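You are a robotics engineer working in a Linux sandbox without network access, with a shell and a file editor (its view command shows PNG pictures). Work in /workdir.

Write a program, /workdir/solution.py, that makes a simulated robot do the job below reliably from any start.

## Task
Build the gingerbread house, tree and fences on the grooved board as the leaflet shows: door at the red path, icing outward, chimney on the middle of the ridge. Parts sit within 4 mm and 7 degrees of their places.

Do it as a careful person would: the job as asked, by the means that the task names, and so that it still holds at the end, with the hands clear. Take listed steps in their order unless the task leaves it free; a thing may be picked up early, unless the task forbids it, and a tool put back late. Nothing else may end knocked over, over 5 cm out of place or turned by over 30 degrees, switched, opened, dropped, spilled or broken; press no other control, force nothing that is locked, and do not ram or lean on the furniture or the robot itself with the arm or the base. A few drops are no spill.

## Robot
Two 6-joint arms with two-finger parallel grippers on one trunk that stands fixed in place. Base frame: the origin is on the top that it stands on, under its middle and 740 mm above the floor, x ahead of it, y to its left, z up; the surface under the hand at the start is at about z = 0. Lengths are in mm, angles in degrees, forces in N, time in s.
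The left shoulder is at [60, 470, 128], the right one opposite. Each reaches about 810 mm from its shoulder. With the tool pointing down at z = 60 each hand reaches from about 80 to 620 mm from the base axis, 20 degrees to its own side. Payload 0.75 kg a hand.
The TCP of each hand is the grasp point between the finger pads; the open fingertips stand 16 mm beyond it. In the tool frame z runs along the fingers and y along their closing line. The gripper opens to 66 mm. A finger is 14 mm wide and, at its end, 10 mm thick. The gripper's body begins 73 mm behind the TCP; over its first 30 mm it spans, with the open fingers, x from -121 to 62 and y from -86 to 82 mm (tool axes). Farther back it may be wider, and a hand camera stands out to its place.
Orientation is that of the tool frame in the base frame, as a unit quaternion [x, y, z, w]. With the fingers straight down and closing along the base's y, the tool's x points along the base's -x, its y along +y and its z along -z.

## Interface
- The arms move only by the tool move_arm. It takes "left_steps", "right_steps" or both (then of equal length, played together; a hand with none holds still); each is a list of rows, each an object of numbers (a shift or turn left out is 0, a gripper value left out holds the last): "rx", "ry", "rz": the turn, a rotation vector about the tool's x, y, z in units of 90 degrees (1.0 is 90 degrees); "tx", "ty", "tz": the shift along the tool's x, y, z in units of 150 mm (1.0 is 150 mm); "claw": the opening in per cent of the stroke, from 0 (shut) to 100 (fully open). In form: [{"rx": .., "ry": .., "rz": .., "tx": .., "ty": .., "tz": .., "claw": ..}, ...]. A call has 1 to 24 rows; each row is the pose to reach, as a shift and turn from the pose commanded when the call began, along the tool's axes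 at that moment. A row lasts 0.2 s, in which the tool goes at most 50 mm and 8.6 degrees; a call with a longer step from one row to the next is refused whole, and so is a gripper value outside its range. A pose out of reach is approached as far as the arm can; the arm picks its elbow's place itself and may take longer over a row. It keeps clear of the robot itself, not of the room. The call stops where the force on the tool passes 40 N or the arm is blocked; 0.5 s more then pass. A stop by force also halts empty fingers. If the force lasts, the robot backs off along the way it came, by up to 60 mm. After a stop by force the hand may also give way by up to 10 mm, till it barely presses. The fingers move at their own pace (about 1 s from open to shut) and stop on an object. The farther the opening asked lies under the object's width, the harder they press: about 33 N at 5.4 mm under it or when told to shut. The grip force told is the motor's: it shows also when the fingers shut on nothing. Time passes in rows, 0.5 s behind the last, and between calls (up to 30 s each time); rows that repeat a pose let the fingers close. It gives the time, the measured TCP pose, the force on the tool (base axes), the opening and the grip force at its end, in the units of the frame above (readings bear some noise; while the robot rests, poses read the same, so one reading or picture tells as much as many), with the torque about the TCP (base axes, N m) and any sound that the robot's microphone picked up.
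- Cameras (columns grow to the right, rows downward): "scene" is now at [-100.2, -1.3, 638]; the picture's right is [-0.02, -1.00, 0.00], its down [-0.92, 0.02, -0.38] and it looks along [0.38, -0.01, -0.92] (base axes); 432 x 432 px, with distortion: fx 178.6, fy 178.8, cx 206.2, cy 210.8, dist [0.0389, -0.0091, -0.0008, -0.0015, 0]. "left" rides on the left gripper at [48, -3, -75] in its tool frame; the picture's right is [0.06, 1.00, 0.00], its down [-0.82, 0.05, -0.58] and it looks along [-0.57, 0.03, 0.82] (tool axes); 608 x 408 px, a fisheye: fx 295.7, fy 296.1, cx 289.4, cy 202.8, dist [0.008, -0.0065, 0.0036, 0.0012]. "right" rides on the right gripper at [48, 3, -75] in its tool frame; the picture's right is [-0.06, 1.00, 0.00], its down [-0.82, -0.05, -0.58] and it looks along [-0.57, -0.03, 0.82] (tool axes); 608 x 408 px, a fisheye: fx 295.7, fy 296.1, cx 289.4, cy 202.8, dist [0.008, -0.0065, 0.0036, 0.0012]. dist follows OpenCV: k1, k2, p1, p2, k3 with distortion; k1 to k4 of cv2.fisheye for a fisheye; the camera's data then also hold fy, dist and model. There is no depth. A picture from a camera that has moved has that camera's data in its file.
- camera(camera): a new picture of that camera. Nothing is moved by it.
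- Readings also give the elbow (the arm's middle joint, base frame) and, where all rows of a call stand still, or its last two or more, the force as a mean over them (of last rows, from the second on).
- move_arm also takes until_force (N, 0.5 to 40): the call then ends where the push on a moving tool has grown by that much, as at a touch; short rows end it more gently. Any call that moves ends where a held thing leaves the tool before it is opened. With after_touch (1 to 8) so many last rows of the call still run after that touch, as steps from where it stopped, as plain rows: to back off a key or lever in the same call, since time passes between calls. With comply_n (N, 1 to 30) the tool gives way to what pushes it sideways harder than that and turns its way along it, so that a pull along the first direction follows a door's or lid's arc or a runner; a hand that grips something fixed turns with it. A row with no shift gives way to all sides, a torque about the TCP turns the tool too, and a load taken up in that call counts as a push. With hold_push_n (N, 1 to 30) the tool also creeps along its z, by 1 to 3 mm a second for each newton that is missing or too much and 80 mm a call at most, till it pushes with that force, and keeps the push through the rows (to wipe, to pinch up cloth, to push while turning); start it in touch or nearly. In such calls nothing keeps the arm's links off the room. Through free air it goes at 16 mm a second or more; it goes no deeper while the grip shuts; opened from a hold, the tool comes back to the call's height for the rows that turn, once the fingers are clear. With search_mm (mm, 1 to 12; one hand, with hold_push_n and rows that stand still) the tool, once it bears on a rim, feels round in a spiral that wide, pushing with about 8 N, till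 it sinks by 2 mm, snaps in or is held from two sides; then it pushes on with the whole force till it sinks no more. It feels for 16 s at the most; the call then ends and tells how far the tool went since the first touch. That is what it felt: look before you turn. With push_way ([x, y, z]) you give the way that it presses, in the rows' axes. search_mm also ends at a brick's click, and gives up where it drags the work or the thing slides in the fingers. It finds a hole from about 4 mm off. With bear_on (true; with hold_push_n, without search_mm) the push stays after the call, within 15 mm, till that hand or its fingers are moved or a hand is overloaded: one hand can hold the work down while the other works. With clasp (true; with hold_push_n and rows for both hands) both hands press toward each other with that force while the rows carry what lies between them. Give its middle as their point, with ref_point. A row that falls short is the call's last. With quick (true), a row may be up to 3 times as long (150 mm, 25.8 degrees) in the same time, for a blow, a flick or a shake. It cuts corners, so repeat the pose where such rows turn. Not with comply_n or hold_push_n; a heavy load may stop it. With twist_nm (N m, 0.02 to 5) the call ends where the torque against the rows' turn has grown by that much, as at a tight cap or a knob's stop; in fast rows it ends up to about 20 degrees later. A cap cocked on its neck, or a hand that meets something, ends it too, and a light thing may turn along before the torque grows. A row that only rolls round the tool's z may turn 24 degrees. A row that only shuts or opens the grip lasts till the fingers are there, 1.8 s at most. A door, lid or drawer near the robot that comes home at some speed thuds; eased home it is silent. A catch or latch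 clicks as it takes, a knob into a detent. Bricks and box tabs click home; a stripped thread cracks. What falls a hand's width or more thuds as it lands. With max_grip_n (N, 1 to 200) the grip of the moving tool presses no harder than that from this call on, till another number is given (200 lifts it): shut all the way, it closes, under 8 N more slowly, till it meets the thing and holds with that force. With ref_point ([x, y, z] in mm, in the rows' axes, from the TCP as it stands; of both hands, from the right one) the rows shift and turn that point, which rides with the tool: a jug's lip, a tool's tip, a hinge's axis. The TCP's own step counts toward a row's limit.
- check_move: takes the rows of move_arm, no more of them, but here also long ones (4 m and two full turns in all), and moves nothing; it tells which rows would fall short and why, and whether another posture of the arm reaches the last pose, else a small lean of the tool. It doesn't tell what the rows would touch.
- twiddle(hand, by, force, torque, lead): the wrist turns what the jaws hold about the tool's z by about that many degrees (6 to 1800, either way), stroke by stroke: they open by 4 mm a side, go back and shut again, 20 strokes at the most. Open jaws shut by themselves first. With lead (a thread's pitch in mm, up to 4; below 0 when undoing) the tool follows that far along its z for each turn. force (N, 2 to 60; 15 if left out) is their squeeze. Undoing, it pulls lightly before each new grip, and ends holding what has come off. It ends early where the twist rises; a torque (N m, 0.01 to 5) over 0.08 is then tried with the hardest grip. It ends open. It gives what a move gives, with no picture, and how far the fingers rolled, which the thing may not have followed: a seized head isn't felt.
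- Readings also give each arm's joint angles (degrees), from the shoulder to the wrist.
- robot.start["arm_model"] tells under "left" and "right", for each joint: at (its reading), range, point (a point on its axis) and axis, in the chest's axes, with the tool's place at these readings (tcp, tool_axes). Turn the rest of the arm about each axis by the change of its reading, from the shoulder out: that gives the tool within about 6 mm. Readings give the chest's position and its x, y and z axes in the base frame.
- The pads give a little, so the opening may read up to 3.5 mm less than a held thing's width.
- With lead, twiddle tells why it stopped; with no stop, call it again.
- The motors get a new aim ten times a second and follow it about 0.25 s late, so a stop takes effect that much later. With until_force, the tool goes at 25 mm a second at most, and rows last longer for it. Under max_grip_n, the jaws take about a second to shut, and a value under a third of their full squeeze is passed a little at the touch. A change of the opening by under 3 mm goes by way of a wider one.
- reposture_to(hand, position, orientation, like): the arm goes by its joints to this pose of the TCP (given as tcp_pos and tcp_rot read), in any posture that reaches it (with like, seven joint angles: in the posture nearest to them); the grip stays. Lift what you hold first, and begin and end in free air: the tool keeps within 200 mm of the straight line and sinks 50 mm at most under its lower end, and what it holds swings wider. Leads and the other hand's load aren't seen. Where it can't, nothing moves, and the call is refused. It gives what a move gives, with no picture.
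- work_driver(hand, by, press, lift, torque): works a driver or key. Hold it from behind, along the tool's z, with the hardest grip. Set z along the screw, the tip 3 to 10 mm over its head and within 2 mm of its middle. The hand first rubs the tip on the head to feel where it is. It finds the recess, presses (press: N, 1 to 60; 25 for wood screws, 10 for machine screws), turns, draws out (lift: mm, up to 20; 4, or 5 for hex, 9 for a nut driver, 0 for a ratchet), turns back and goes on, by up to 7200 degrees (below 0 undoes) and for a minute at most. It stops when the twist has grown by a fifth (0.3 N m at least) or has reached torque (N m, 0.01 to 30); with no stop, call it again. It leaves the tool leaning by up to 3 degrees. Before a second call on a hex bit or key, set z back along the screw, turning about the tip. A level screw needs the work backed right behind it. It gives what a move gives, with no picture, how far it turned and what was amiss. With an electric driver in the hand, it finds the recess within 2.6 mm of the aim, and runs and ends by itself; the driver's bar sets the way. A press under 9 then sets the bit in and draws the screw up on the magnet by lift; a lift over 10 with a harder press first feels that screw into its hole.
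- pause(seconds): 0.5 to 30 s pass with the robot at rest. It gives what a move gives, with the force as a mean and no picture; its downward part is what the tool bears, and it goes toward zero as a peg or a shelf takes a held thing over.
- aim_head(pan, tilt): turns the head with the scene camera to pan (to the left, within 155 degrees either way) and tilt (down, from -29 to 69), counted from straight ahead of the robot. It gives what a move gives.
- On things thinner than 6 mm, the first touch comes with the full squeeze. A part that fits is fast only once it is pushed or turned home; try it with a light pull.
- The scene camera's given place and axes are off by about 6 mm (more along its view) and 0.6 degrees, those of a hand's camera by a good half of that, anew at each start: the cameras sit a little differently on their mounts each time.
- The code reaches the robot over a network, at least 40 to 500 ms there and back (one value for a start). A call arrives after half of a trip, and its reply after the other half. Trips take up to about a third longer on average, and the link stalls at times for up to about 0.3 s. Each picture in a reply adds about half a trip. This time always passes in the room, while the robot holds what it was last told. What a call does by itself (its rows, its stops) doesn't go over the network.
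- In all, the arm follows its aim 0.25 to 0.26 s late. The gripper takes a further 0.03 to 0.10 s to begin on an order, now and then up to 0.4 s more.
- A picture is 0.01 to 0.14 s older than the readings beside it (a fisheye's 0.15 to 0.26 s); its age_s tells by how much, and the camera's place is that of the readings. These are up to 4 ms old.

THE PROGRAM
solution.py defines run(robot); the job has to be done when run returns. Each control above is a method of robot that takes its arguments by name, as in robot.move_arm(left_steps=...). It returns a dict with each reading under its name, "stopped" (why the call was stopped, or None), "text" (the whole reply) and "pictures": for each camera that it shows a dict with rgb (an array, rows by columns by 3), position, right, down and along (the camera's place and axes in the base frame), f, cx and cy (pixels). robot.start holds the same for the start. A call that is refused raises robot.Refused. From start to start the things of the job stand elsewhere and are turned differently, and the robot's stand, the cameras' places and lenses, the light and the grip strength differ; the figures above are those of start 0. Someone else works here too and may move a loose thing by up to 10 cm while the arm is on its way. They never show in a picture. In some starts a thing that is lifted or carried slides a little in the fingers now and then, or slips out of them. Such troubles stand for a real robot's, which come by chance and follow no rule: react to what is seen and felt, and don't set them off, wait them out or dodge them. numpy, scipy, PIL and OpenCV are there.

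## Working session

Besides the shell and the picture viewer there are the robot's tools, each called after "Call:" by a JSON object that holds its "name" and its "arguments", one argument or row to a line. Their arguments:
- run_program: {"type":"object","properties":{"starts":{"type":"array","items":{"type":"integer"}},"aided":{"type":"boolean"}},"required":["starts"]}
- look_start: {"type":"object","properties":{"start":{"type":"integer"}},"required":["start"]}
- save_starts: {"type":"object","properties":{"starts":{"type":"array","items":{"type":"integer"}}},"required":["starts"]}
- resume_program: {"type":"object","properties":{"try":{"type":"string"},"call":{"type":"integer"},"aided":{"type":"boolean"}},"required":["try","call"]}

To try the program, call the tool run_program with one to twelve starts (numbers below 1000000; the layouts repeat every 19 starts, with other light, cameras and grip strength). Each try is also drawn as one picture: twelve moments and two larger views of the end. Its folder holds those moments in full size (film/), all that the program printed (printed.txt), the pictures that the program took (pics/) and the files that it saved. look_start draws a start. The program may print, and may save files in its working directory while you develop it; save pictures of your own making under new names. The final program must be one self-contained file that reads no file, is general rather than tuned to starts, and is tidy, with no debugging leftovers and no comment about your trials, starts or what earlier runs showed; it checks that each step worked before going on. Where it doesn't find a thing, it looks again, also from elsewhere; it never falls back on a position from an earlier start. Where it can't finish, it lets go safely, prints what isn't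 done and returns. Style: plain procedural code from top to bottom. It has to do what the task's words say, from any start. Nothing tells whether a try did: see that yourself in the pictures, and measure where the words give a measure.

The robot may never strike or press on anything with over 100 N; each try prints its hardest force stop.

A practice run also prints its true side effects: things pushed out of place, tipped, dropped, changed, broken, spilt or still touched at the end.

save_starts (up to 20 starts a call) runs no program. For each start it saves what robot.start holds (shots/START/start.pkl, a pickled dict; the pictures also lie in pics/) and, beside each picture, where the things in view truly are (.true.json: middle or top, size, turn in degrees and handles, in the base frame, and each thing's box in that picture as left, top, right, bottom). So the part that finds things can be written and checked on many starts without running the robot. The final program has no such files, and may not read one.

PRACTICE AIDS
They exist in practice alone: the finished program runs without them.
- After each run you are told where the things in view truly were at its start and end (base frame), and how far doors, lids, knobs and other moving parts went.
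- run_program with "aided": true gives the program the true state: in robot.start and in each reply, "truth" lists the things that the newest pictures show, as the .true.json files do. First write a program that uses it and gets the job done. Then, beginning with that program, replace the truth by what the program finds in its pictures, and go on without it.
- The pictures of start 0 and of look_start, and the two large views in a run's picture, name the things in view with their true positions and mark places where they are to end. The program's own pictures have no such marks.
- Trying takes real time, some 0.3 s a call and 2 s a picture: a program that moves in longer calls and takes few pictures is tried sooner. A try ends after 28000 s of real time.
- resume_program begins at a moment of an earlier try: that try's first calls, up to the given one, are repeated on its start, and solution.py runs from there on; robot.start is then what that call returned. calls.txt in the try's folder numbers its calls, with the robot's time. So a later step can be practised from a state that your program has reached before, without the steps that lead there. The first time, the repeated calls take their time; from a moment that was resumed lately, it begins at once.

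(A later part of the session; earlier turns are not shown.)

```bash
cd /workdir && cat src/e_motion.py src/f_planning.py
```

```text
# ---------------------------------------------------------------- moving the soft arms

GIVE = np.array([0, 0.118, 0.102, 0.3, 0.3, 0])  # degrees of sag per N m
FRICTION = np.array([0.09, 0.16, 0.03, 0.17, 0.24, 0.11])  # degrees by which a moving joint trails
SCATTER = np.array([0.13, 0.2, 0.25, 0.13, 0.2, 0.17])  # degrees by which it stops off its aim
ROW_KEYS, ROW_UNITS = ("tx", "ty", "tz", "rx", "ry", "rz"), np.array([150, 150, 150, 90, 90, 90])
STROKE = 66.0
WORLD = {}


def slack(arm, q):
    """How far the commands must lie from the readings to bear the arm, and how much more to move a joint."""
    torques = weight_torques(arm, q)
    return -GIVE * torques, FRICTION + 0.06 * abs(torques)


def take_readings(reply, hands):
    for hand in hands:
        ARMS[hand].update(q=read_joints(ARMS[hand], reply), opening=reply[hand + "_gripper_width"])
        WORLD[hand] = node(true_tool(ARMS[hand]))


def rest_posture(arm):
    return solve(arm, shift(270, arm["side"] * 400, 320) @ DOWN)


def take_control(arm):
    """Moves the hand a little to a stated pose, so that the commanded pose is known."""
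    q = arm["q"] + 2 * unit(rest_posture(arm) - arm["q"])
    T = chain(arm, q)[0]
    take_readings(arm["robot"].reposture_to(hand=arm["hand"], position=T[:3, 3].tolist(), like=np.insert(q, 2, 0).tolist(),
                                            orientation=Rotation.from_matrix(T[:3, :3]).as_quat().tolist()), [arm["hand"]])
    arm["command"] = q


def send(arm, commands, opening=None):
    """Plays joint commands as rows."""
    steps = [arm["command"]]
    for q in commands:
        distance, angle = gap(chain(arm, steps[-1])[0], chain(arm, q)[0])
        steps += list(np.linspace(steps[-1], q, 2 + int(max(distance / 46, angle / 8)))[1:])
    claw = {} if opening is None else {"claw": float(np.clip(100 * opening / STROKE, 0, 100))}
    for first in range(1, len(steps), 24):
        back, batch = inv(chain(arm, arm["command"])[0]), steps[first:first + 24]
        rows = [dict(zip(ROW_KEYS, (untwist(back @ chain(arm, q)[0]) / ROW_UNITS).tolist()), **claw) for q in batch]
        reply = arm["robot"].move_arm(**{arm["hand"] + "_steps": rows})
        take_readings(reply, [arm["hand"]])
        arm["command"] = arm["q"] if reply["stopped"] else batch[-1]
        if reply["stopped"]:
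            raise Trouble(f"the {arm['hand']} arm was stopped: {reply['stopped']}")


def set_opening(arm, opening):
    send(arm, [arm["command"]], opening)


def follow(arm, path, opening=None):
    """Leads the readings along joint angles, one for each row, making up for sag and friction."""
    path = np.vstack([arm["q"], *path])
    ways = np.sign(np.diff(path, axis=0)) * (np.ptp(path, axis=0) > 0.1)
    commands = [q + sag + way * friction for q, way in zip(path[1:], ways) for sag, friction in [slack(arm, q)]]
    send(arm, commands + commands[-1:], opening)


def eased(rows):
    """Shares of a way that would take so many rows at full speed, with a soft start and end."""
    count = int(np.ceil(min(rows + 3, np.sqrt(12 * rows) + (rows > 3) * rows)))
    middles = np.arange(max(count, 2)) + 0.5
    speeds = np.minimum(np.minimum(middles, middles[::-1]), 3)
    return np.cumsum(speeds) / speeds.sum()


def glide(arm, q, opening=None):
    """Goes to joint angles on a line in joint space."""
    start, poses = arm["q"], [chain(arm, p)[0] for p in np.linspace(arm["q"], q, 5)]
    rows = max(4 * np.max([np.divide(gap(A, B), (38, 7)) for A, B in zip(poses, poses[1:])]), abs(q - start).max() / 8)
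    ends = np.linspace(start, q, 2 + int(rows / 19))
    for a, b in zip(ends, ends[1:]):
        follow(arm, [a + (b - a) * u for u in eased(rows / (len(ends) - 1))], opening)


def reach_for(arm, T):
    q = joints_for(arm, T)
    if leeway(q) < 0:
        raise Trouble(f"a pose is out of the {arm['hand']} arm's reach")
    return q


def slide(arm, T, speed=12):
    """Goes straight to a tool pose, by so many mm a row."""
    start = true_tool(arm)
    way = untwist(inv(start) @ T)
    rows = max(length(way[:3]) / speed, length(way[3:]) / 4)
    follow(arm, [reach_for(arm, start @ twist(way * u)) for u in eased(rows)])


def aim_error(arm, T, points):
    """How points of the tool must shift for it to be at T, the weights of these shifts, and the joints' effect."""
    now, pivots, axes = chain(arm, arm["q"] + bend(arm, arm["q"]))
    points = np.vstack([points, (0, 0, -100), (0, 50, -100)])
    weights = np.tile((1, 1, 0.45), (len(points), 1))
    weights[-2:] *= 0.15
    at = apply(now, points)
    J = np.radians(cross(axes[:, None], at[None] - pivots[:, None])) * weights
    return ((apply(T, points) - at) * weights).ravel(), J.reshape(6, -1).T


def nudge(arm, T, points):
    """A small step toward a tool pose, by those joints alone that bring the points nearer than they scatter."""
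    error, J = aim_error(arm, T, points)
    choices = []
    for used in itertools.product((0, 1), repeat=6):
        A = J * used
        step = np.linalg.solve(A.T @ A + 0.5 * np.eye(6), A.T @ error)
        choices.append((((error - A @ step) ** 2).sum() + 0.5 * (step ** 2).sum() + ((A * SCATTER) ** 2).sum() / 2, step))
    step = min(choices[1:], key=lambda choice: choice[0])[1]
    if leeway(arm["q"] + step) < -1:
        raise Trouble(f"a pose is out of the {arm['hand']} arm's reach")
    (sag, friction), way = slack(arm, arm["q"]), np.sign(step)
    strain = arm["command"] - arm["q"] - sag
    pull = np.where(way == 0, strain.clip(-0.7 * friction, 0.7 * friction),
                    way * (way * strain).clip(friction, friction + 0.5))
    send(arm, [arm["q"] + sag + pull + step * u for u in (0.3, 0.75, 1)])


def settle(arm, T, points, tolerance):
    """Brings points of the tool to where they lie with the tool at T; tells how far off they stay."""
    for tries in range(9, -1, -1):
        error = length(aim_error(arm, T, points)[0].reshape(-1, 3)).max()
        if error < tolerance * (1 if tries > 3 else 1.4) or not tries:
            return error
        if error > 6:
            slide(arm, T)
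        else:
            nudge(arm, T, points)
# ---------------------------------------------------------------- planning: room, ways and viewpoints

ROOM = np.array([(-150, -610, 0), (660, 610, 900)], float)
LINK_RADIUS = 45.0
BODY_POINTS = np.vstack([surface_points(prism(rectangle(a[0], b[0], a[1], b[1]), a[2], b[2], "white"), 9)
                         for a, b in BODY])
BODY_CORNERS = np.vstack([corners(box) for box in BODY])
# The camera's mast and the arms' feet, as balls.
FIXTURES = np.vstack([np.linspace((0, 0, 20, 55), (0, 0, 0, 55), 3), np.linspace((0, 0, 0, 32), (-225, 0, 660, 32), 90),
                      *(np.linspace((60, y, -10, 115), (60, y, 90, 70), 6) for y in (470, -470))])


def held_by(hand):
    return [name for name, n in WORLD.items() if n["shape"] and hand in lineage(WORLD, name)]


@functools.cache
def hand_points(opening):
    return np.vstack([BODY_POINTS, *finger_boxes(opening)])


def arm_cloud(arm, q, opening):
    """An arm as balls: rows of x, y, z and radius."""
    T, pivots, _ = chain(arm, q + bend(arm, q))
    hand = apply(T, hand_points(round(opening)))
    links = np.vstack([np.linspace(pivots[a], pivots[b], 12) for a, b in ((1, 2), (2, 4))])
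    return np.vstack([np.c_[hand, np.full(len(hand), 3.0)], np.c_[links, np.full(len(links), LINK_RADIUS)]])


def doubt(name):
    return WORLD[lineage(WORLD, name)[-1]].get("doubt", 0)


def thing_cloud(without=()):
    """The things as balls; what is known only roughly is made larger."""
    return np.vstack([FIXTURES] + [np.insert(apply(placed_at(WORLD, name), n["shape"]["points"]), 3, doubt(name), 1)
                                   for name, n in WORLD.items() if n["shape"] and name not in without])


def surroundings(arm):
    other = ARMS[arm["other"]]
    return np.vstack([thing_cloud(held_by(arm["hand"])), arm_cloud(other, other["q"], other["opening"])])


def hand_room(T, opening, cloud):
    """The gap between a hand at T and the balls of the cloud, the table and the room's bounds."""
    near = cloud[length(cloud[:, :3] - apply(T, (-20, 0, -90))) < 200 + cloud[:, 3]]
    tips = corners(((-6.5, -opening / 2 - 8, 16), (6.5, opening / 2 + 8, 16)))
    outer = apply(T, np.vstack([BODY_CORNERS, tips]))
    return min((hand_distance(apply(inv(T), near[:, :3]), opening) - near[:, 3]).min(initial=65),
               (outer - ROOM[0]).min(), (ROOM[1] - outer).min())


def link_room(pivots, cloud):
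    gaps = [pivots[4, 2] - LINK_RADIUS, (pivots[2] - ROOM[0]).min(), (ROOM[1] - pivots[2]).min()]
    for a, b in ((0.35 * pivots[1] + 0.65 * pivots[2], pivots[2]), (pivots[2], pivots[4])):
        along = ((cloud[:, :3] - a) @ (b - a) / length(b - a) ** 2).clip(0, 1)
        gaps.append((length(cloud[:, :3] - a - along[:, None] * (b - a)) - cloud[:, 3]).min() - LINK_RADIUS)
    return min(gaps)


def arm_room(arm, q, opening, cloud):
    """The gap between the arm, with what it holds, and the cloud."""
    T, pivots, _ = chain(arm, q + bend(arm, q))
    gaps = [hand_room(T, opening, cloud), link_room(pivots, cloud)]
    for name in held_by(arm["hand"]):
        at, box = T @ inv(WORLD[arm["hand"]]["T"]) @ placed_at(WORLD, name), WORLD[name]["shape"]["box"]
        gaps += [(box_distance(box, apply(inv(at), cloud[:, :3])) - cloud[:, 3]).min(), apply(at, corners(box))[:, 2].min()]
    return min(gaps)


def sweep(arm, a, b):
    """About how far any part of the hand or its load goes between two postures."""
    poses = [chain(arm, q)[0] for q in np.linspace(a, b, 3)]
    return sum(np.dot(gap(A, B), (1, 2.2)) for A, B in zip(poses, poses[1:])) + abs(a - b).max()


def find_way(arm, goal, opening, margin):
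    """Postures that lead to the goal through free air, or None; near the ends the margin may be as small as there."""
    cloud, start = surroundings(arm), arm["q"]
    ends = [(q, min(arm_room(arm, q, opening, cloud), margin) - 2.5) for q in (start, goal)]

    def spare(q):
        need = min([margin] + [room + 0.15 * sweep(arm, q, end) for end, room in ends])
        return arm_room(arm, q, opening, cloud) - need

    def passable(a, b):
        done, total = 0, sweep(arm, a, b) + 1e-6
        while done < total:
            room = spare(a + (b - a) * done / total)
            if room < 0:
                return False
            done += max(7, 1.5 * room)
        return True

    if passable(start, goal):
        return [goal]
    postures = [start, goal]
    for share, rise, pull in itertools.product((0, 0.25, 0.5, 0.75, 1), (0, 30, 70, 120, 180), (0, 70, 160)):
        T = true_tool(arm, start + (goal - start) * share)
        q = joints_for(arm, shift(*pull * unit((arm["shoulder"] - T[:3, 3]) * (1, 1, 0)) + (0, 0, rise)) @ T)
        if (rise or pull) and leeway(q) > 0 and spare(q) > 0:
            postures.append(q)
    costs = length((np.array(postures)[:, None] - postures) * (1, 1, 1, 0.7, 0.7, 0.3)) + 15
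    costs[0, 1], checked = 0, set()
    for _ in range(250):
        before, way = dijkstra(costs, indices=0, return_predecessors=True)[1], [1]
        if before[1] < 0:
            break
        while way[0]:
            way.insert(0, before[way[0]])
        for a, b in zip(way, way[1:]):
            if (a, b) not in checked and not passable(postures[a], postures[b]):
                costs[a, b] = costs[b, a] = 0
                break
            checked.add((a, b))
        else:
            return [postures[i] for i in way[1:]]
    return None


def travel(arm, goal, opening=None):
    """Goes to a posture through free air; the other arm makes way if it must and can."""
    widest, other = max(arm["opening"], opening or 0), ARMS[arm["other"]]
    margin = 22 if len(arm["sightings"]) > 1 else 50
    way = find_way(arm, goal, widest, margin) or find_way(arm, goal, widest, margin / 2)
    if not way and not held_by(other["hand"]):
        for q in find_way(other, rest_posture(other), other["opening"], 15) or []:
            glide(other, q)
        way = find_way(arm, goal, widest, margin / 2)
    if not way:
        raise Trouble(f"there is no free way for the {arm['hand']} arm")
    for q in way:
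        glide(arm, q, opening)


def go_to_rest(arm):
    if abs(arm["q"] - rest_posture(arm)).max() > 8:
        travel(arm, rest_posture(arm))


def arm_boxes(arm, q, opening):
    """The corners of boxes that enclose an arm, in the base frame."""
    T, pivots, _ = chain(arm, q + bend(arm, q))
    boxes = [apply(T, box) for box in finger_boxes(opening) + [corners(box) for box in BODY]]
    balls = np.vstack([np.linspace(pivots[a], pivots[b], 7) for a, b in ((1, 2), (2, 4))])
    return boxes + [ball + corners(((-36,) * 3, (36,) * 3)) for ball in balls]


# Camera poses around a point: turn, height, distance, roll, and how far the point lies off the picture's middle.
STANDS = np.array(list(itertools.product(range(0, 360, 15), (22, 34, 46, 60, 78, 100), (190, 235, 290, 360),
                                         (-80, -40, 0, 40, 80), (8, 22))), float)
STAND_POSES = np.array([turn(z=a) @ turn(y=-b) @ shift(x=d) @ turn(y=-90) @ turn(z=-90 + r) @ turn(x=-off)
                        for a, b, d, r, off in STANDS])


def blank_view(arm, camera, opening, boxes):
    """What would be hidden in a picture from that place."""
    view = dict(pic=arm["lens"], hidden=lens_mask(arm["lens"]))
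    hide_boxes(view, finger_boxes(opening), inv(camera_mount(arm)), 7)
    hide_boxes(view, boxes, inv(camera), 5)
    return view


def viewpoints(arm, nodes, tracked, other, cloud, boxes, cost, count, margin=35):
    """Postures, best first, from which the arm's camera would see the tracked things, each with the error left.

    cost(postures, stands, cameras) ranks the places; of each direction the best free one is tried.
    """
    name = tracked[0]
    cameras = shift(*apply(placed_at(nodes, name), nodes[name]["shape"]["box"].mean(0))) @ STAND_POSES
    postures = solve(arm, cameras @ inv(camera_mount(arm))) - arm["errors"][:6]
    costs = np.where(leeway(postures) > 4, cost(postures, STANDS, cameras), np.inf)
    found, tries = [], {}
    for i in np.argsort(costs)[:np.isfinite(costs).sum()]:
        direction = tuple(STANDS[i, :2])
        tries[direction] = tries.get(direction, 0) + 1
        if len(found) < count and tries[direction] < 7 and arm_room(arm, postures[i], STROKE, cloud) > margin:
            tries[direction] = 7
            scene = dict(nodes, eye=node(cameras[i], sigma=None if other == "eye" else HAND_SIGMA))
            error = foreseen_error(scene, blank_view(arm, cameras[i], STROKE, boxes), "eye", tracked, other)
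            found.append((error, costs[i], postures[i]))
    return sorted(found, key=lambda item: item[0] + 0.08 * item[1])


# ---------------------------------------------------------------- planning: grasps and hand-overs
# A grasp is the tool's pose in the part's frame, the width that it closes on, and a cost.

PAD = np.array(list(itertools.product((-5, 0, 5), (0,), (14, 8, 2.5, -4))), float)
FLIPS = (np.eye(4), turn(z=180))
PLAY, LEAST_PLAY, DRAW_BACK = 19.0, 8.0, 38.0


def edge_grasps(shape):
    """Grasps over a plate's edge, leaning in the plate's plane."""
    slab, grasps, depths = shape["prisms"][0], [], np.arange(-110, 60, 2.0)
    middle = shape["points"][:, 2].mean()
    for tilt, across in itertools.product((0, 10, -10, 20, -20, 30, -30, 45, -45, 60, -60, 75, -75, 90, -90, 120, -120),
                                          range(-70, 71, 10)):
        line = shift(z=middle) @ turn(y=tilt) @ DOWN @ shift(x=across)
        pads = apply(line, PAD + np.outer(depths, (0, 0, 1))[:, None]).reshape(-1, 3)
        cover = inside_outline(slab, pads[:, [0, 2]]).reshape(len(depths), -1).mean(1)
        first = np.argmax(cover > 0.7)
        for k in (first, first + 3, first + 7):
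            if k < len(depths) and cover[k] > 0.7:
                T = line @ shift(z=depths[k])
                cost = 2 * (1 - cover[k]) + abs(apply(T, (0, 0, 8))[0]) / 40
                grasps += [dict(T=T @ flip, width=THICK, cost=cost) for flip in FLIPS]
    return grasps


def knob_grasps():
    """Grasps of a roof's knob with the fingertips; the hand's camera should face the icing."""
    knob = shift(0, -THICK / 2 - KNOB_HEIGHT / 2 - 3.5, KNOB_AT)
    return [dict(T=knob @ turn(y=roll) @ turn(x=lean) @ turn(z=90) @ DOWN @ FLIPS[flip] @ shift(z=-8),
                 width=2 * KNOB_RADIUS, cost=flip + ((lean - 30) / 25) ** 2 + (roll / 35) ** 2)
            for lean in (20, 25, 30, 35, 45, 60, 75, 90) for roll in (0, 15, -15, 30, -30, 45, -45) for flip in (0, 1)]


def block_grasps():
    """Grasps of the chimney, across its depth or its width."""
    return [dict(T=shift(z=height) @ turn(z=side) @ turn(y=tilt) @ DOWN @ flip @ shift(z=-back), width=width,
                 cost=side / 300 + back / 15 + abs(height - 38) / 20)
            for side, width in ((0, 24.0), (90, 39.0)) for tilt in range(-100, 101, 10) for flip in FLIPS
            for height in (24, 32, 38) for back in (2, 7, 10, 12)]


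def make_grasps(name):
    shape = MODELS[name]
    grasps = block_grasps() if name == "chimney" else edge_grasps(shape)
    if name == "roof":
        grasps = knob_grasps() + [dict(grasp, cost=grasp["cost"] + 5) for grasp in grasps]
    return grasps


def grasp_room(T, opening, cloud, need=2.5):
    """The room round a hand at T and drawn back from there; a thinned cloud rules most places out."""
    room = hand_room(T, opening, cloud[::11])
    for back in (0, DRAW_BACK):
        room = min(room, hand_room(T @ shift(z=-back), opening, cloud)) if room > need else room
    return room


def station(name, grasps, T, lift, play):
    """A place where a part is taken or left, with what each grasp costs each arm there in reach."""
    tools, own = T @ np.array([grasp["T"] for grasp in grasps]), apply(T, WORLD[name]["shape"]["points"])
    cloud = np.vstack([thing_cloud([name]), np.c_[own, np.zeros(len(own))]])
    reach, least = {}, np.array([grasp.get("least", 3) for grasp in grasps])
    for hand, arm in ARMS.items():
        spare = np.min([leeway(solve(arm, U) - arm["errors"][:6])
                        for U in (tools, tools @ shift(z=-DRAW_BACK), shift(z=lift) @ tools)], 0)
        reach[hand] = np.where(spare > least, 2 * np.exp(-spare.clip(0) / 5) + 1.5 * (1 + tools[:, 2, 2]), np.inf)
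    return dict(tools=tools, openings=[grasp["width"] + play for grasp in grasps], cloud=cloud, reach=reach, least=least,
                near=cloud[length(cloud[:, :3] - T[:3, 3]) < 330])


def crowding(place, hand, i):
    """What a grasp costs at a station for lack of room."""
    need = 0.8 * place["least"][i]
    room = grasp_room(place["tools"][i], place["openings"][i], place["near"], need)
    if room < need or link_room(chain(ARMS[hand], solve(ARMS[hand], place["tools"][i]))[1], place["cloud"][::3]) < 10:
        return np.inf
    return 3 * np.exp(-room / 4)


def cheapest(hand, costs, places, most):
    """The (cost, number) of the best grasps that suit an arm at all these stations."""
    costs, found = costs + sum(place["reach"][hand] for place in places), []
    for i in np.argsort(costs)[:np.isfinite(costs).sum()]:
        cost, limit = costs[i], found[-1][0] if len(found) == most else np.inf
        for place in places:
            cost += crowding(place, hand, i) if cost < limit else 0
        if cost < limit:
            found = sorted(found + [(cost, i)])[:most]
    return found


MEETINGS = np.array([shift(x, y, z) @ turn(z=yaw) @ turn(x=lean) @ turn(y=tilt)
                     for x, y, z in itertools.product((230, 310), (-90, 0, 90), (260, 330))
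                     for yaw in range(0, 360, 30) for lean in (0, 40, -40) for tilt in range(-90, 91, 15)])


def hands_apart(given, taken):
    """The gap between two hands that hold the same part."""
    points = apply(inv(given["T"]) @ taken["T"], hand_points(round(taken["width"] + PLAY))[::3])
    return min(hand_distance(points, given["width"] + play).min() for play in (0, PLAY))


def meeting(name, giver, given, taker, taken):
    """A pose of the part in the air at which one hand can take it from the other, or None."""
    box = WORLD[name]["shape"]["box"]
    poses, cloud = MEETINGS @ shift(*-box.mean(0)), thing_cloud([name])[::3]
    postures = [solve(arm, poses @ grasp["T"] @ shift(z=-back)) - arm["errors"][:6]
                for arm, grasp in ((giver, given), (taker, taken)) for back in (0, DRAW_BACK)]
    spare = np.min([leeway(q) for q in postures], 0)
    scores = np.where(spare > 5, spare.clip(None, 18) + 15 * poses[:, 2, 2], -np.inf)
    for i in np.argsort(-scores)[:min(40, np.isfinite(scores).sum())]:
        pivots = chain(taker, postures[2][i])[1]
        if (min(hand_room(poses[i] @ grasp["T"], STROKE, cloud) for grasp in (given, taken)) > 35
                and (box_distance(box, apply(inv(poses[i]), cloud[:, :3])) - cloud[:, 3]).min() > 35
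                and link_room(chain(giver, postures[0][i])[1], cloud) > 30
                and link_room(pivots, np.vstack([cloud, arm_cloud(giver, postures[0][i], STROKE)])) > 30):
            return poses[i]
    return None


def plan_relay(name, grasps, givers, takers):
    """The best hand-over from one of the givers to one of the takers, each a (cost, hand, grasp's number, goal)."""
    knuckles = np.array([apply(grasp["T"], (0, 0, -35)) for grasp in grasps])
    pairs = [(0.3 * a[0] + b[0], length(knuckles[a[2]] - knuckles[b[2]]), a, b)
             for a in givers for b in takers if a[1] != b[1]]
    rated = [(cost + 2 + 6 * np.exp(-apart / 10), a, b)
             for cost, _, a, b in sorted(pairs, key=lambda pair: pair[0] - min(pair[1], 110) / 15)[:1000]
             for apart in [hands_apart(grasps[a[2]], grasps[b[2]])] if apart > 11]
    for cost, (_, giver, i, _), (_, taker, j, goal) in sorted(rated)[:15]:
        place = meeting(name, ARMS[giver], grasps[i], ARMS[taker], grasps[j])
        if place is not None:
            return [dict(cost=cost, hand=giver, grasp=grasps[i], taken=grasps[j], meeting=place)]
    return []


def plan_carry(name, grasps, goals, lift, holding=None):
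    """The hand and grasp that bring a part on: to a goal, or else to a meeting where the other hand takes it.

    `holding` is the hand and the grasp that hold it already, if any.
    """
    grasps = grasps + ([holding[1]] if holding else [])
    costs = np.array([grasp["cost"] for grasp in grasps])
    sources = [] if holding else [station(name, grasps, placed_at(WORLD, name), 30, PLAY)]
    firsts = {holding[0]: np.r_[np.full(len(grasps) - 1, np.inf), 0]} if holding else dict.fromkeys(HANDS, costs)
    targets = list(enumerate(station(name, grasps, goal, lift, LEAST_PLAY) for goal in goals))
    plans = [dict(cost=cost, hand=hand, grasp=grasps[i], goal=k) for hand, first in firsts.items()
             for k, target in targets for cost, i in cheapest(hand, first, [target] + sources, 1)]
    if not holding and min([plan["cost"] for plan in plans], default=np.inf) > 6 or not plans:
        givers = [(cost, hand, i, None) for hand, first in firsts.items() for cost, i in cheapest(hand, first, sources, 400)]
        takers = [(cost, hand, j, k) for hand in HANDS for k, target in targets
                  for cost, j in cheapest(hand, costs, [target], 50)]
        sideways = [(costs[j], hand, j, None) for hand in HANDS for j, grasp in enumerate(grasps) if grasp["T"][2, 2] > -0.1]
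        plans += plan_relay(name, grasps, givers, takers)
        plans = plans or takers and plan_relay(name, grasps, sorted(givers)[:20], sideways)
    if not plans:
        raise Trouble(f"no grasp brings the {name} to its place")
    return min(plans, key=lambda plan: plan["cost"])
```

```bash
cd /workdir && cat src/g_kit.py src/h_looking.py
```

```text
# ---------------------------------------------------------------- the kit

# How far a pose may be off what is believed, along and about its own axes.
LOOSE_SIGMA = np.array([3, 3, 1.5, 0.4, 0.4, 1.5])
SEATED_SIGMA = np.array([0.8, 0.4, 0.4, 1.2, 0.3, 0.3])
SETTLING_SIGMA = np.array([1.5, 1.5, 1.5, 2, 1.5, 1.5])
GRIP_SIGMA = np.array([3, 0.6, 3, 1, 4, 0.7])
KNOB_SIGMA = np.array([2, 1, 2, 3, 4, 3])
HAND_SIGMA = np.array([2, 2, 2, 0.4, 0.4, 0.4])
# Where to start a fit anew if a part may have slid in the fingers, or a thing been shoved.
SLIDES = ((0, 0, 0, 0, 10, 0), (0, 0, 9, 0, 0, 0), (9, 0, 0, 0, 0, 0), (0, 0, 0, 0, 22, 0))
SHOVES = ((11, 0, 0, 0, 0, 0), (0, 11, 0, 0, 0, 0))
HOUSE = shift(-40, 25, -14)
ROOF = shift(0, -60.4, 63.5) @ turn(x=SLOPE - 90) @ shift(y=-THICK / 2)
GABLES, ROOFS = ("door gable", "window gable"), ("first roof", "second roof")
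# How a part goes in: the heights above its place at which it is lined up, the parts that it rests on, how far off
# its place it is aimed (in its own frame), and how far past its place the hand presses.
INTO_GROOVE = ((34, 17), (), (0, 0, 0), 4)
INTO_GABLES = ((96, 73, 47), GABLES, (0, 1.3, 0), 4)
ONTO_GABLES = ((30, 8), GABLES, (0, 0, 0), 2)
# In the leaflet's order: the model, the rack and the place in it, the place on the board, and how it goes in.
PARTS = {
    "door gable": ("door gable", "wall rack", (0, 28, -12), HOUSE @ shift(y=-45), *INTO_GROOVE),
    "window gable": ("window gable", "wall rack", (0, 84, -12), HOUSE @ turn(z=180) @ shift(y=-45), *INTO_GROOVE),
    "first wall": ("wall", "wall rack", (0, -28, -12), HOUSE @ turn(z=-90) @ shift(0, -42, 14), *INTO_GABLES),
    "second wall": ("wall", "wall rack", (0, -84, -12), HOUSE @ turn(z=90) @ shift(0, -42, 14), *INTO_GABLES),
    "first roof": ("roof", "roof rack", (-28, 26, -12), HOUSE @ turn(z=-90) @ ROOF, *ONTO_GABLES),
    "second roof": ("roof", "roof rack", (-28, 88, -12), HOUSE @ turn(z=90) @ ROOF, *ONTO_GABLES),
    "chimney": ("chimney", None, None, HOUSE @ shift(z=128), (40, 12), ROOFS, (0, 0, 0), 2),
    "lower tree": ("lower tree", "roof rack", (-50, -34, -12), shift(92, 35, -14), *INTO_GROOVE),
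    "upper tree": ("upper tree", "roof rack", (50, -34, -8), shift(92, 35) @ turn(z=90), (76, 60, 35), ("lower tree",),
                   (0, 0, 0), 4),
    "first fence": ("fence", "roof rack", (-50, -84, -12), shift(-100, -76, -14), *INTO_GROOVE),
    "second fence": ("fence", "roof rack", (50, -84, -12), shift(20, -76, -14), *INTO_GROOVE),
}
SAME_BOTH_WAYS = ("chimney", "upper tree")
# How the things that stand on the table may lie, and the colour by which they are sought.
LOOSE = {
    "board": ([shift(z=20)], "red"),
    "roof rack": ([shift(z=18)], "wood"),
    "wall rack": ([shift(z=18)], "wood"),
    "heap": ([np.eye(4)], "cloth"),
    "leaflet": ([np.eye(4)], "print"),
    "chimney": ([np.eye(4), shift(z=10.5) @ turn(x=88.4), shift(z=18) @ turn(y=88.4)], "ginger"),
}


def goals_of(name):
    return [PARTS[name][3] @ flip for flip in FLIPS[:1 + (name in SAME_BOTH_WAYS)]]
# ---------------------------------------------------------------- looking

SCENE = {}
NOWHERE = shift(z=-5000)
SIGHTINGS = 6


def family(name):
    """A thing and all that stands on it."""
    return [other for other, n in WORLD.items() if n["shape"] and name in lineage(WORLD, other)]


def set_down(name, T, sigma=LOOSE_SIGMA):
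    """The nodes that make a thing stand loose at T."""
    spot = shift(*T[:2, 3])
    return {name + " spot": node(spot, sigma=sigma), name: node(inv(spot) @ T, name + " spot", WORLD[name]["shape"])}


def take_view(source):
    """A new picture of the scene's camera or a hand's, in which the arms are masked out."""
    own = ARMS.get(source)
    view = make_view(SCENE["robot"].camera(camera=source)["pictures"][source], (own or SCENE)["tint"])
    if own:
        WORLD[source + " eye"] = node(camera_mount(own), source)
    for arm in ARMS.values():
        if arm is own:
            hide_boxes(view, finger_boxes(arm["opening"]), inv(camera_mount(arm)), 7)
        else:
            hide_boxes(view, arm_boxes(arm, arm["q"], arm["opening"]), inv(placed_at(WORLD, source + " eye")), 5)
    return {source + " eye": view}


def likely_places(name, views):
    """Where a loose thing may stand, going by the colours in one picture; best first."""
    (eye, view), members = *views.items(), family(name)
    pieces = [(WORLD[m]["shape"], inv(placed_at(WORLD, name)) @ placed_at(WORLD, m)) for m in members]
    known = solids({**WORLD, **{m: dict(WORLD[m], shape=None) for m in members}})
    return [T for gain, T in hunt(view, placed_at(WORLD, eye), pieces, *LOOSE[name], known) if gain > 0.03]


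def survey(names):
    """Finds things roughly in a picture of the scene's camera; gives those that it does not show."""
    views, missing = take_view("scene"), []
    for name in names:
        places = likely_places(name, views)
        WORLD.update(set_down(name, places[0] if places else NOWHERE))
        WORLD[name + " spot"]["doubt"] = 12
        missing += [] if places else [name]
    return missing


def agrees(nodes, tracked):
    """Whether the pictures bear a fit out: most edges were found, and of each thing that should show."""
    shown, matched = (np.array([nodes[name][key] for name in tracked]) for key in ("shown", "matched"))
    return matched.sum() > max(0.55 * shown.sum(), 25) and (matched >= 0.4 * shown - 10).all()


def best_fit(views, tracked, guesses, reaches=(8, 4, 2, 1.5)):
    """Fits from the present poses and, if that fails, from each guess at some of them."""
    for name, n in WORLD.items():
        if name.endswith(" spot"):
            n["T"] = shift(*n["T"][:2, 3]) @ turn(z=heading(n["T"]))
        n["T"] = n.get("home", n["T"])
    fits = []
    for guess in itertools.chain([{}], guesses):
        fits.append(fit({**WORLD, **guess}, views, tracked, reaches))
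        if agrees(fits[-1], tracked):
            return fits[-1]
    raise Trouble(f"the pictures don't show the {tracked[0]} where it should be")


def jiggled(name, steps):
    """Guesses at a node's pose, each off by one of the steps either way."""
    return [{name: dict(WORLD[name], T=WORLD[name]["T"] @ twist(sign * np.array(step)))}
            for step in steps for sign in (1, -1)]


def observe(arms, tracked):
    """Fits things to new pictures of the hands' cameras. The first hand's pose is taken as it is read."""
    first = arms[0]
    WORLD[first["hand"]], WORLD[first["other"]]["sigma"] = node(true_tool(first)), HAND_SIGMA
    views = {eye: view for arm in arms for eye, view in take_view(arm["hand"]).items()}
    links = {link for name in tracked for link in lineage(WORLD, name)}
    guesses = [guess for link in sorted(links) if link == "grip" or link.endswith(" spot")
               for guess in jiggled(link, SLIDES if link == "grip" else SHOVES)]
    WORLD.update(best_fit(views, tracked, guesses))


def move_to_view(arm, choices):
    """Goes to the first viewpoint that there is a way to."""
    for _, _, q in choices[:4]:
        if find_way(arm, q, STROKE, 15):
            return travel(arm, q, STROKE)
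    raise Trouble(f"the {arm['hand']} hand finds no place to look from")


def aim_camera(arm, name, cost, margin=35):
    other = ARMS[arm["other"]]
    move_to_view(arm, viewpoints(arm, WORLD, [name], "eye", surroundings(arm),
                                 arm_boxes(other, other["q"], other["opening"]), cost, 8, margin))


def refind(arm, name, sigma):
    """Fits a loose thing to a new picture of a hand's camera, searching all of the picture if need be."""
    views = take_view(arm["hand"])

    def guesses():
        yield from (set_down(name, T, sigma) for T in likely_places(name, views)[:5])

    WORLD[arm["hand"]], WORLD[name + " spot"]["sigma"] = node(true_tool(arm)), sigma
    nodes = best_fit(views, family(name), guesses(), (14, 8, 4, 2, 1.5))
    nodes[name + " spot"].update(sigma=LOOSE_SIGMA, doubt=0)
    return nodes


def sight_board(arm):
    """Looks at the board from a new posture and corrects both arms' errors by it."""
    seen = np.array([q for q, _, _ in arm["sightings"]] or [arm["q"] + 1000])

    def cost(postures, stands, cameras):
        novelty = length((postures[:, None] - seen) * (1, 1, 1, 0.7, 1, 0.4)).min(1).clip(None, 150)
        return np.where((stands[:, 1] > 40) & (stands[:, 2] > 200), -novelty / 8 - stands[:, 1] / 12, np.inf)

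    aim_camera(arm, "board", cost, 55)
    nodes = refind(arm, "board", 5 * LOOSE_SIGMA * (1, 1, 2, 2.5, 2.5, 1))
    board, spot = placed_at(nodes, "board"), nodes["board spot"]
    to_board = np.kron(np.eye(2), nodes["board"]["T"][:3, :3].T)
    doubt = np.linalg.inv(spot["information"] + 1e-3 * np.eye(6)) + np.diag([0.4] * 3 + [0.1] * 3) ** 2
    arm["sightings"].append((arm["q"], inv(placed_at(nodes, arm["hand"] + " eye")) @ board @ shift(z=-20),
                             np.linalg.cholesky(np.linalg.inv(to_board @ doubt @ to_board.T)).T))
    foot, misfit = adjust(list(ARMS.values()), shift(*board[:2, 3]) @ turn(z=heading(board)))
    WORLD.update(set_down("board", foot @ shift(z=20)), **{hand: node(true_tool(a)) for hand, a in ARMS.items()})
    if misfit > 2.5:
        for a in ARMS.values():
            a.update(sightings=[], errors=np.zeros(18))
        raise Trouble("the board was moved while it was being measured")


def calibrate():
    """Learns from views of the board how far the arms and the scene's camera are off their readings."""
    for arm in ARMS.values():
        while len(arm["sightings"]) < SIGHTINGS:
            sight_board(arm)
        go_to_rest(arm)
    nodes = {**WORLD, "board spot": dict(WORLD["board spot"], sigma=None),
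             "scene eye": dict(WORLD["scene eye"], sigma=3 * HAND_SIGMA)}
    nodes = fit(nodes, take_view("scene"), ["board"], (6, 4, 2, 1.5))
    if agrees(nodes, ["board"]):
        WORLD["scene eye"] = node(nodes["scene eye"]["T"])


def free_arm_near(name):
    place = placed_at(WORLD, name)[:3, 3]
    return min(ARMS.values(), key=lambda arm: length(arm["shoulder"] - place) + 1000 * len(held_by(arm["hand"])))


def look_closely(name):
    arm = free_arm_near(name)
    aim_camera(arm, name, lambda postures, stands, cameras: abs(postures - arm["q"]).max(1) / 20 + abs(stands[:, 1] - 60) / 5)
    WORLD.update(refind(arm, name, 2 * LOOSE_SIGMA))
```

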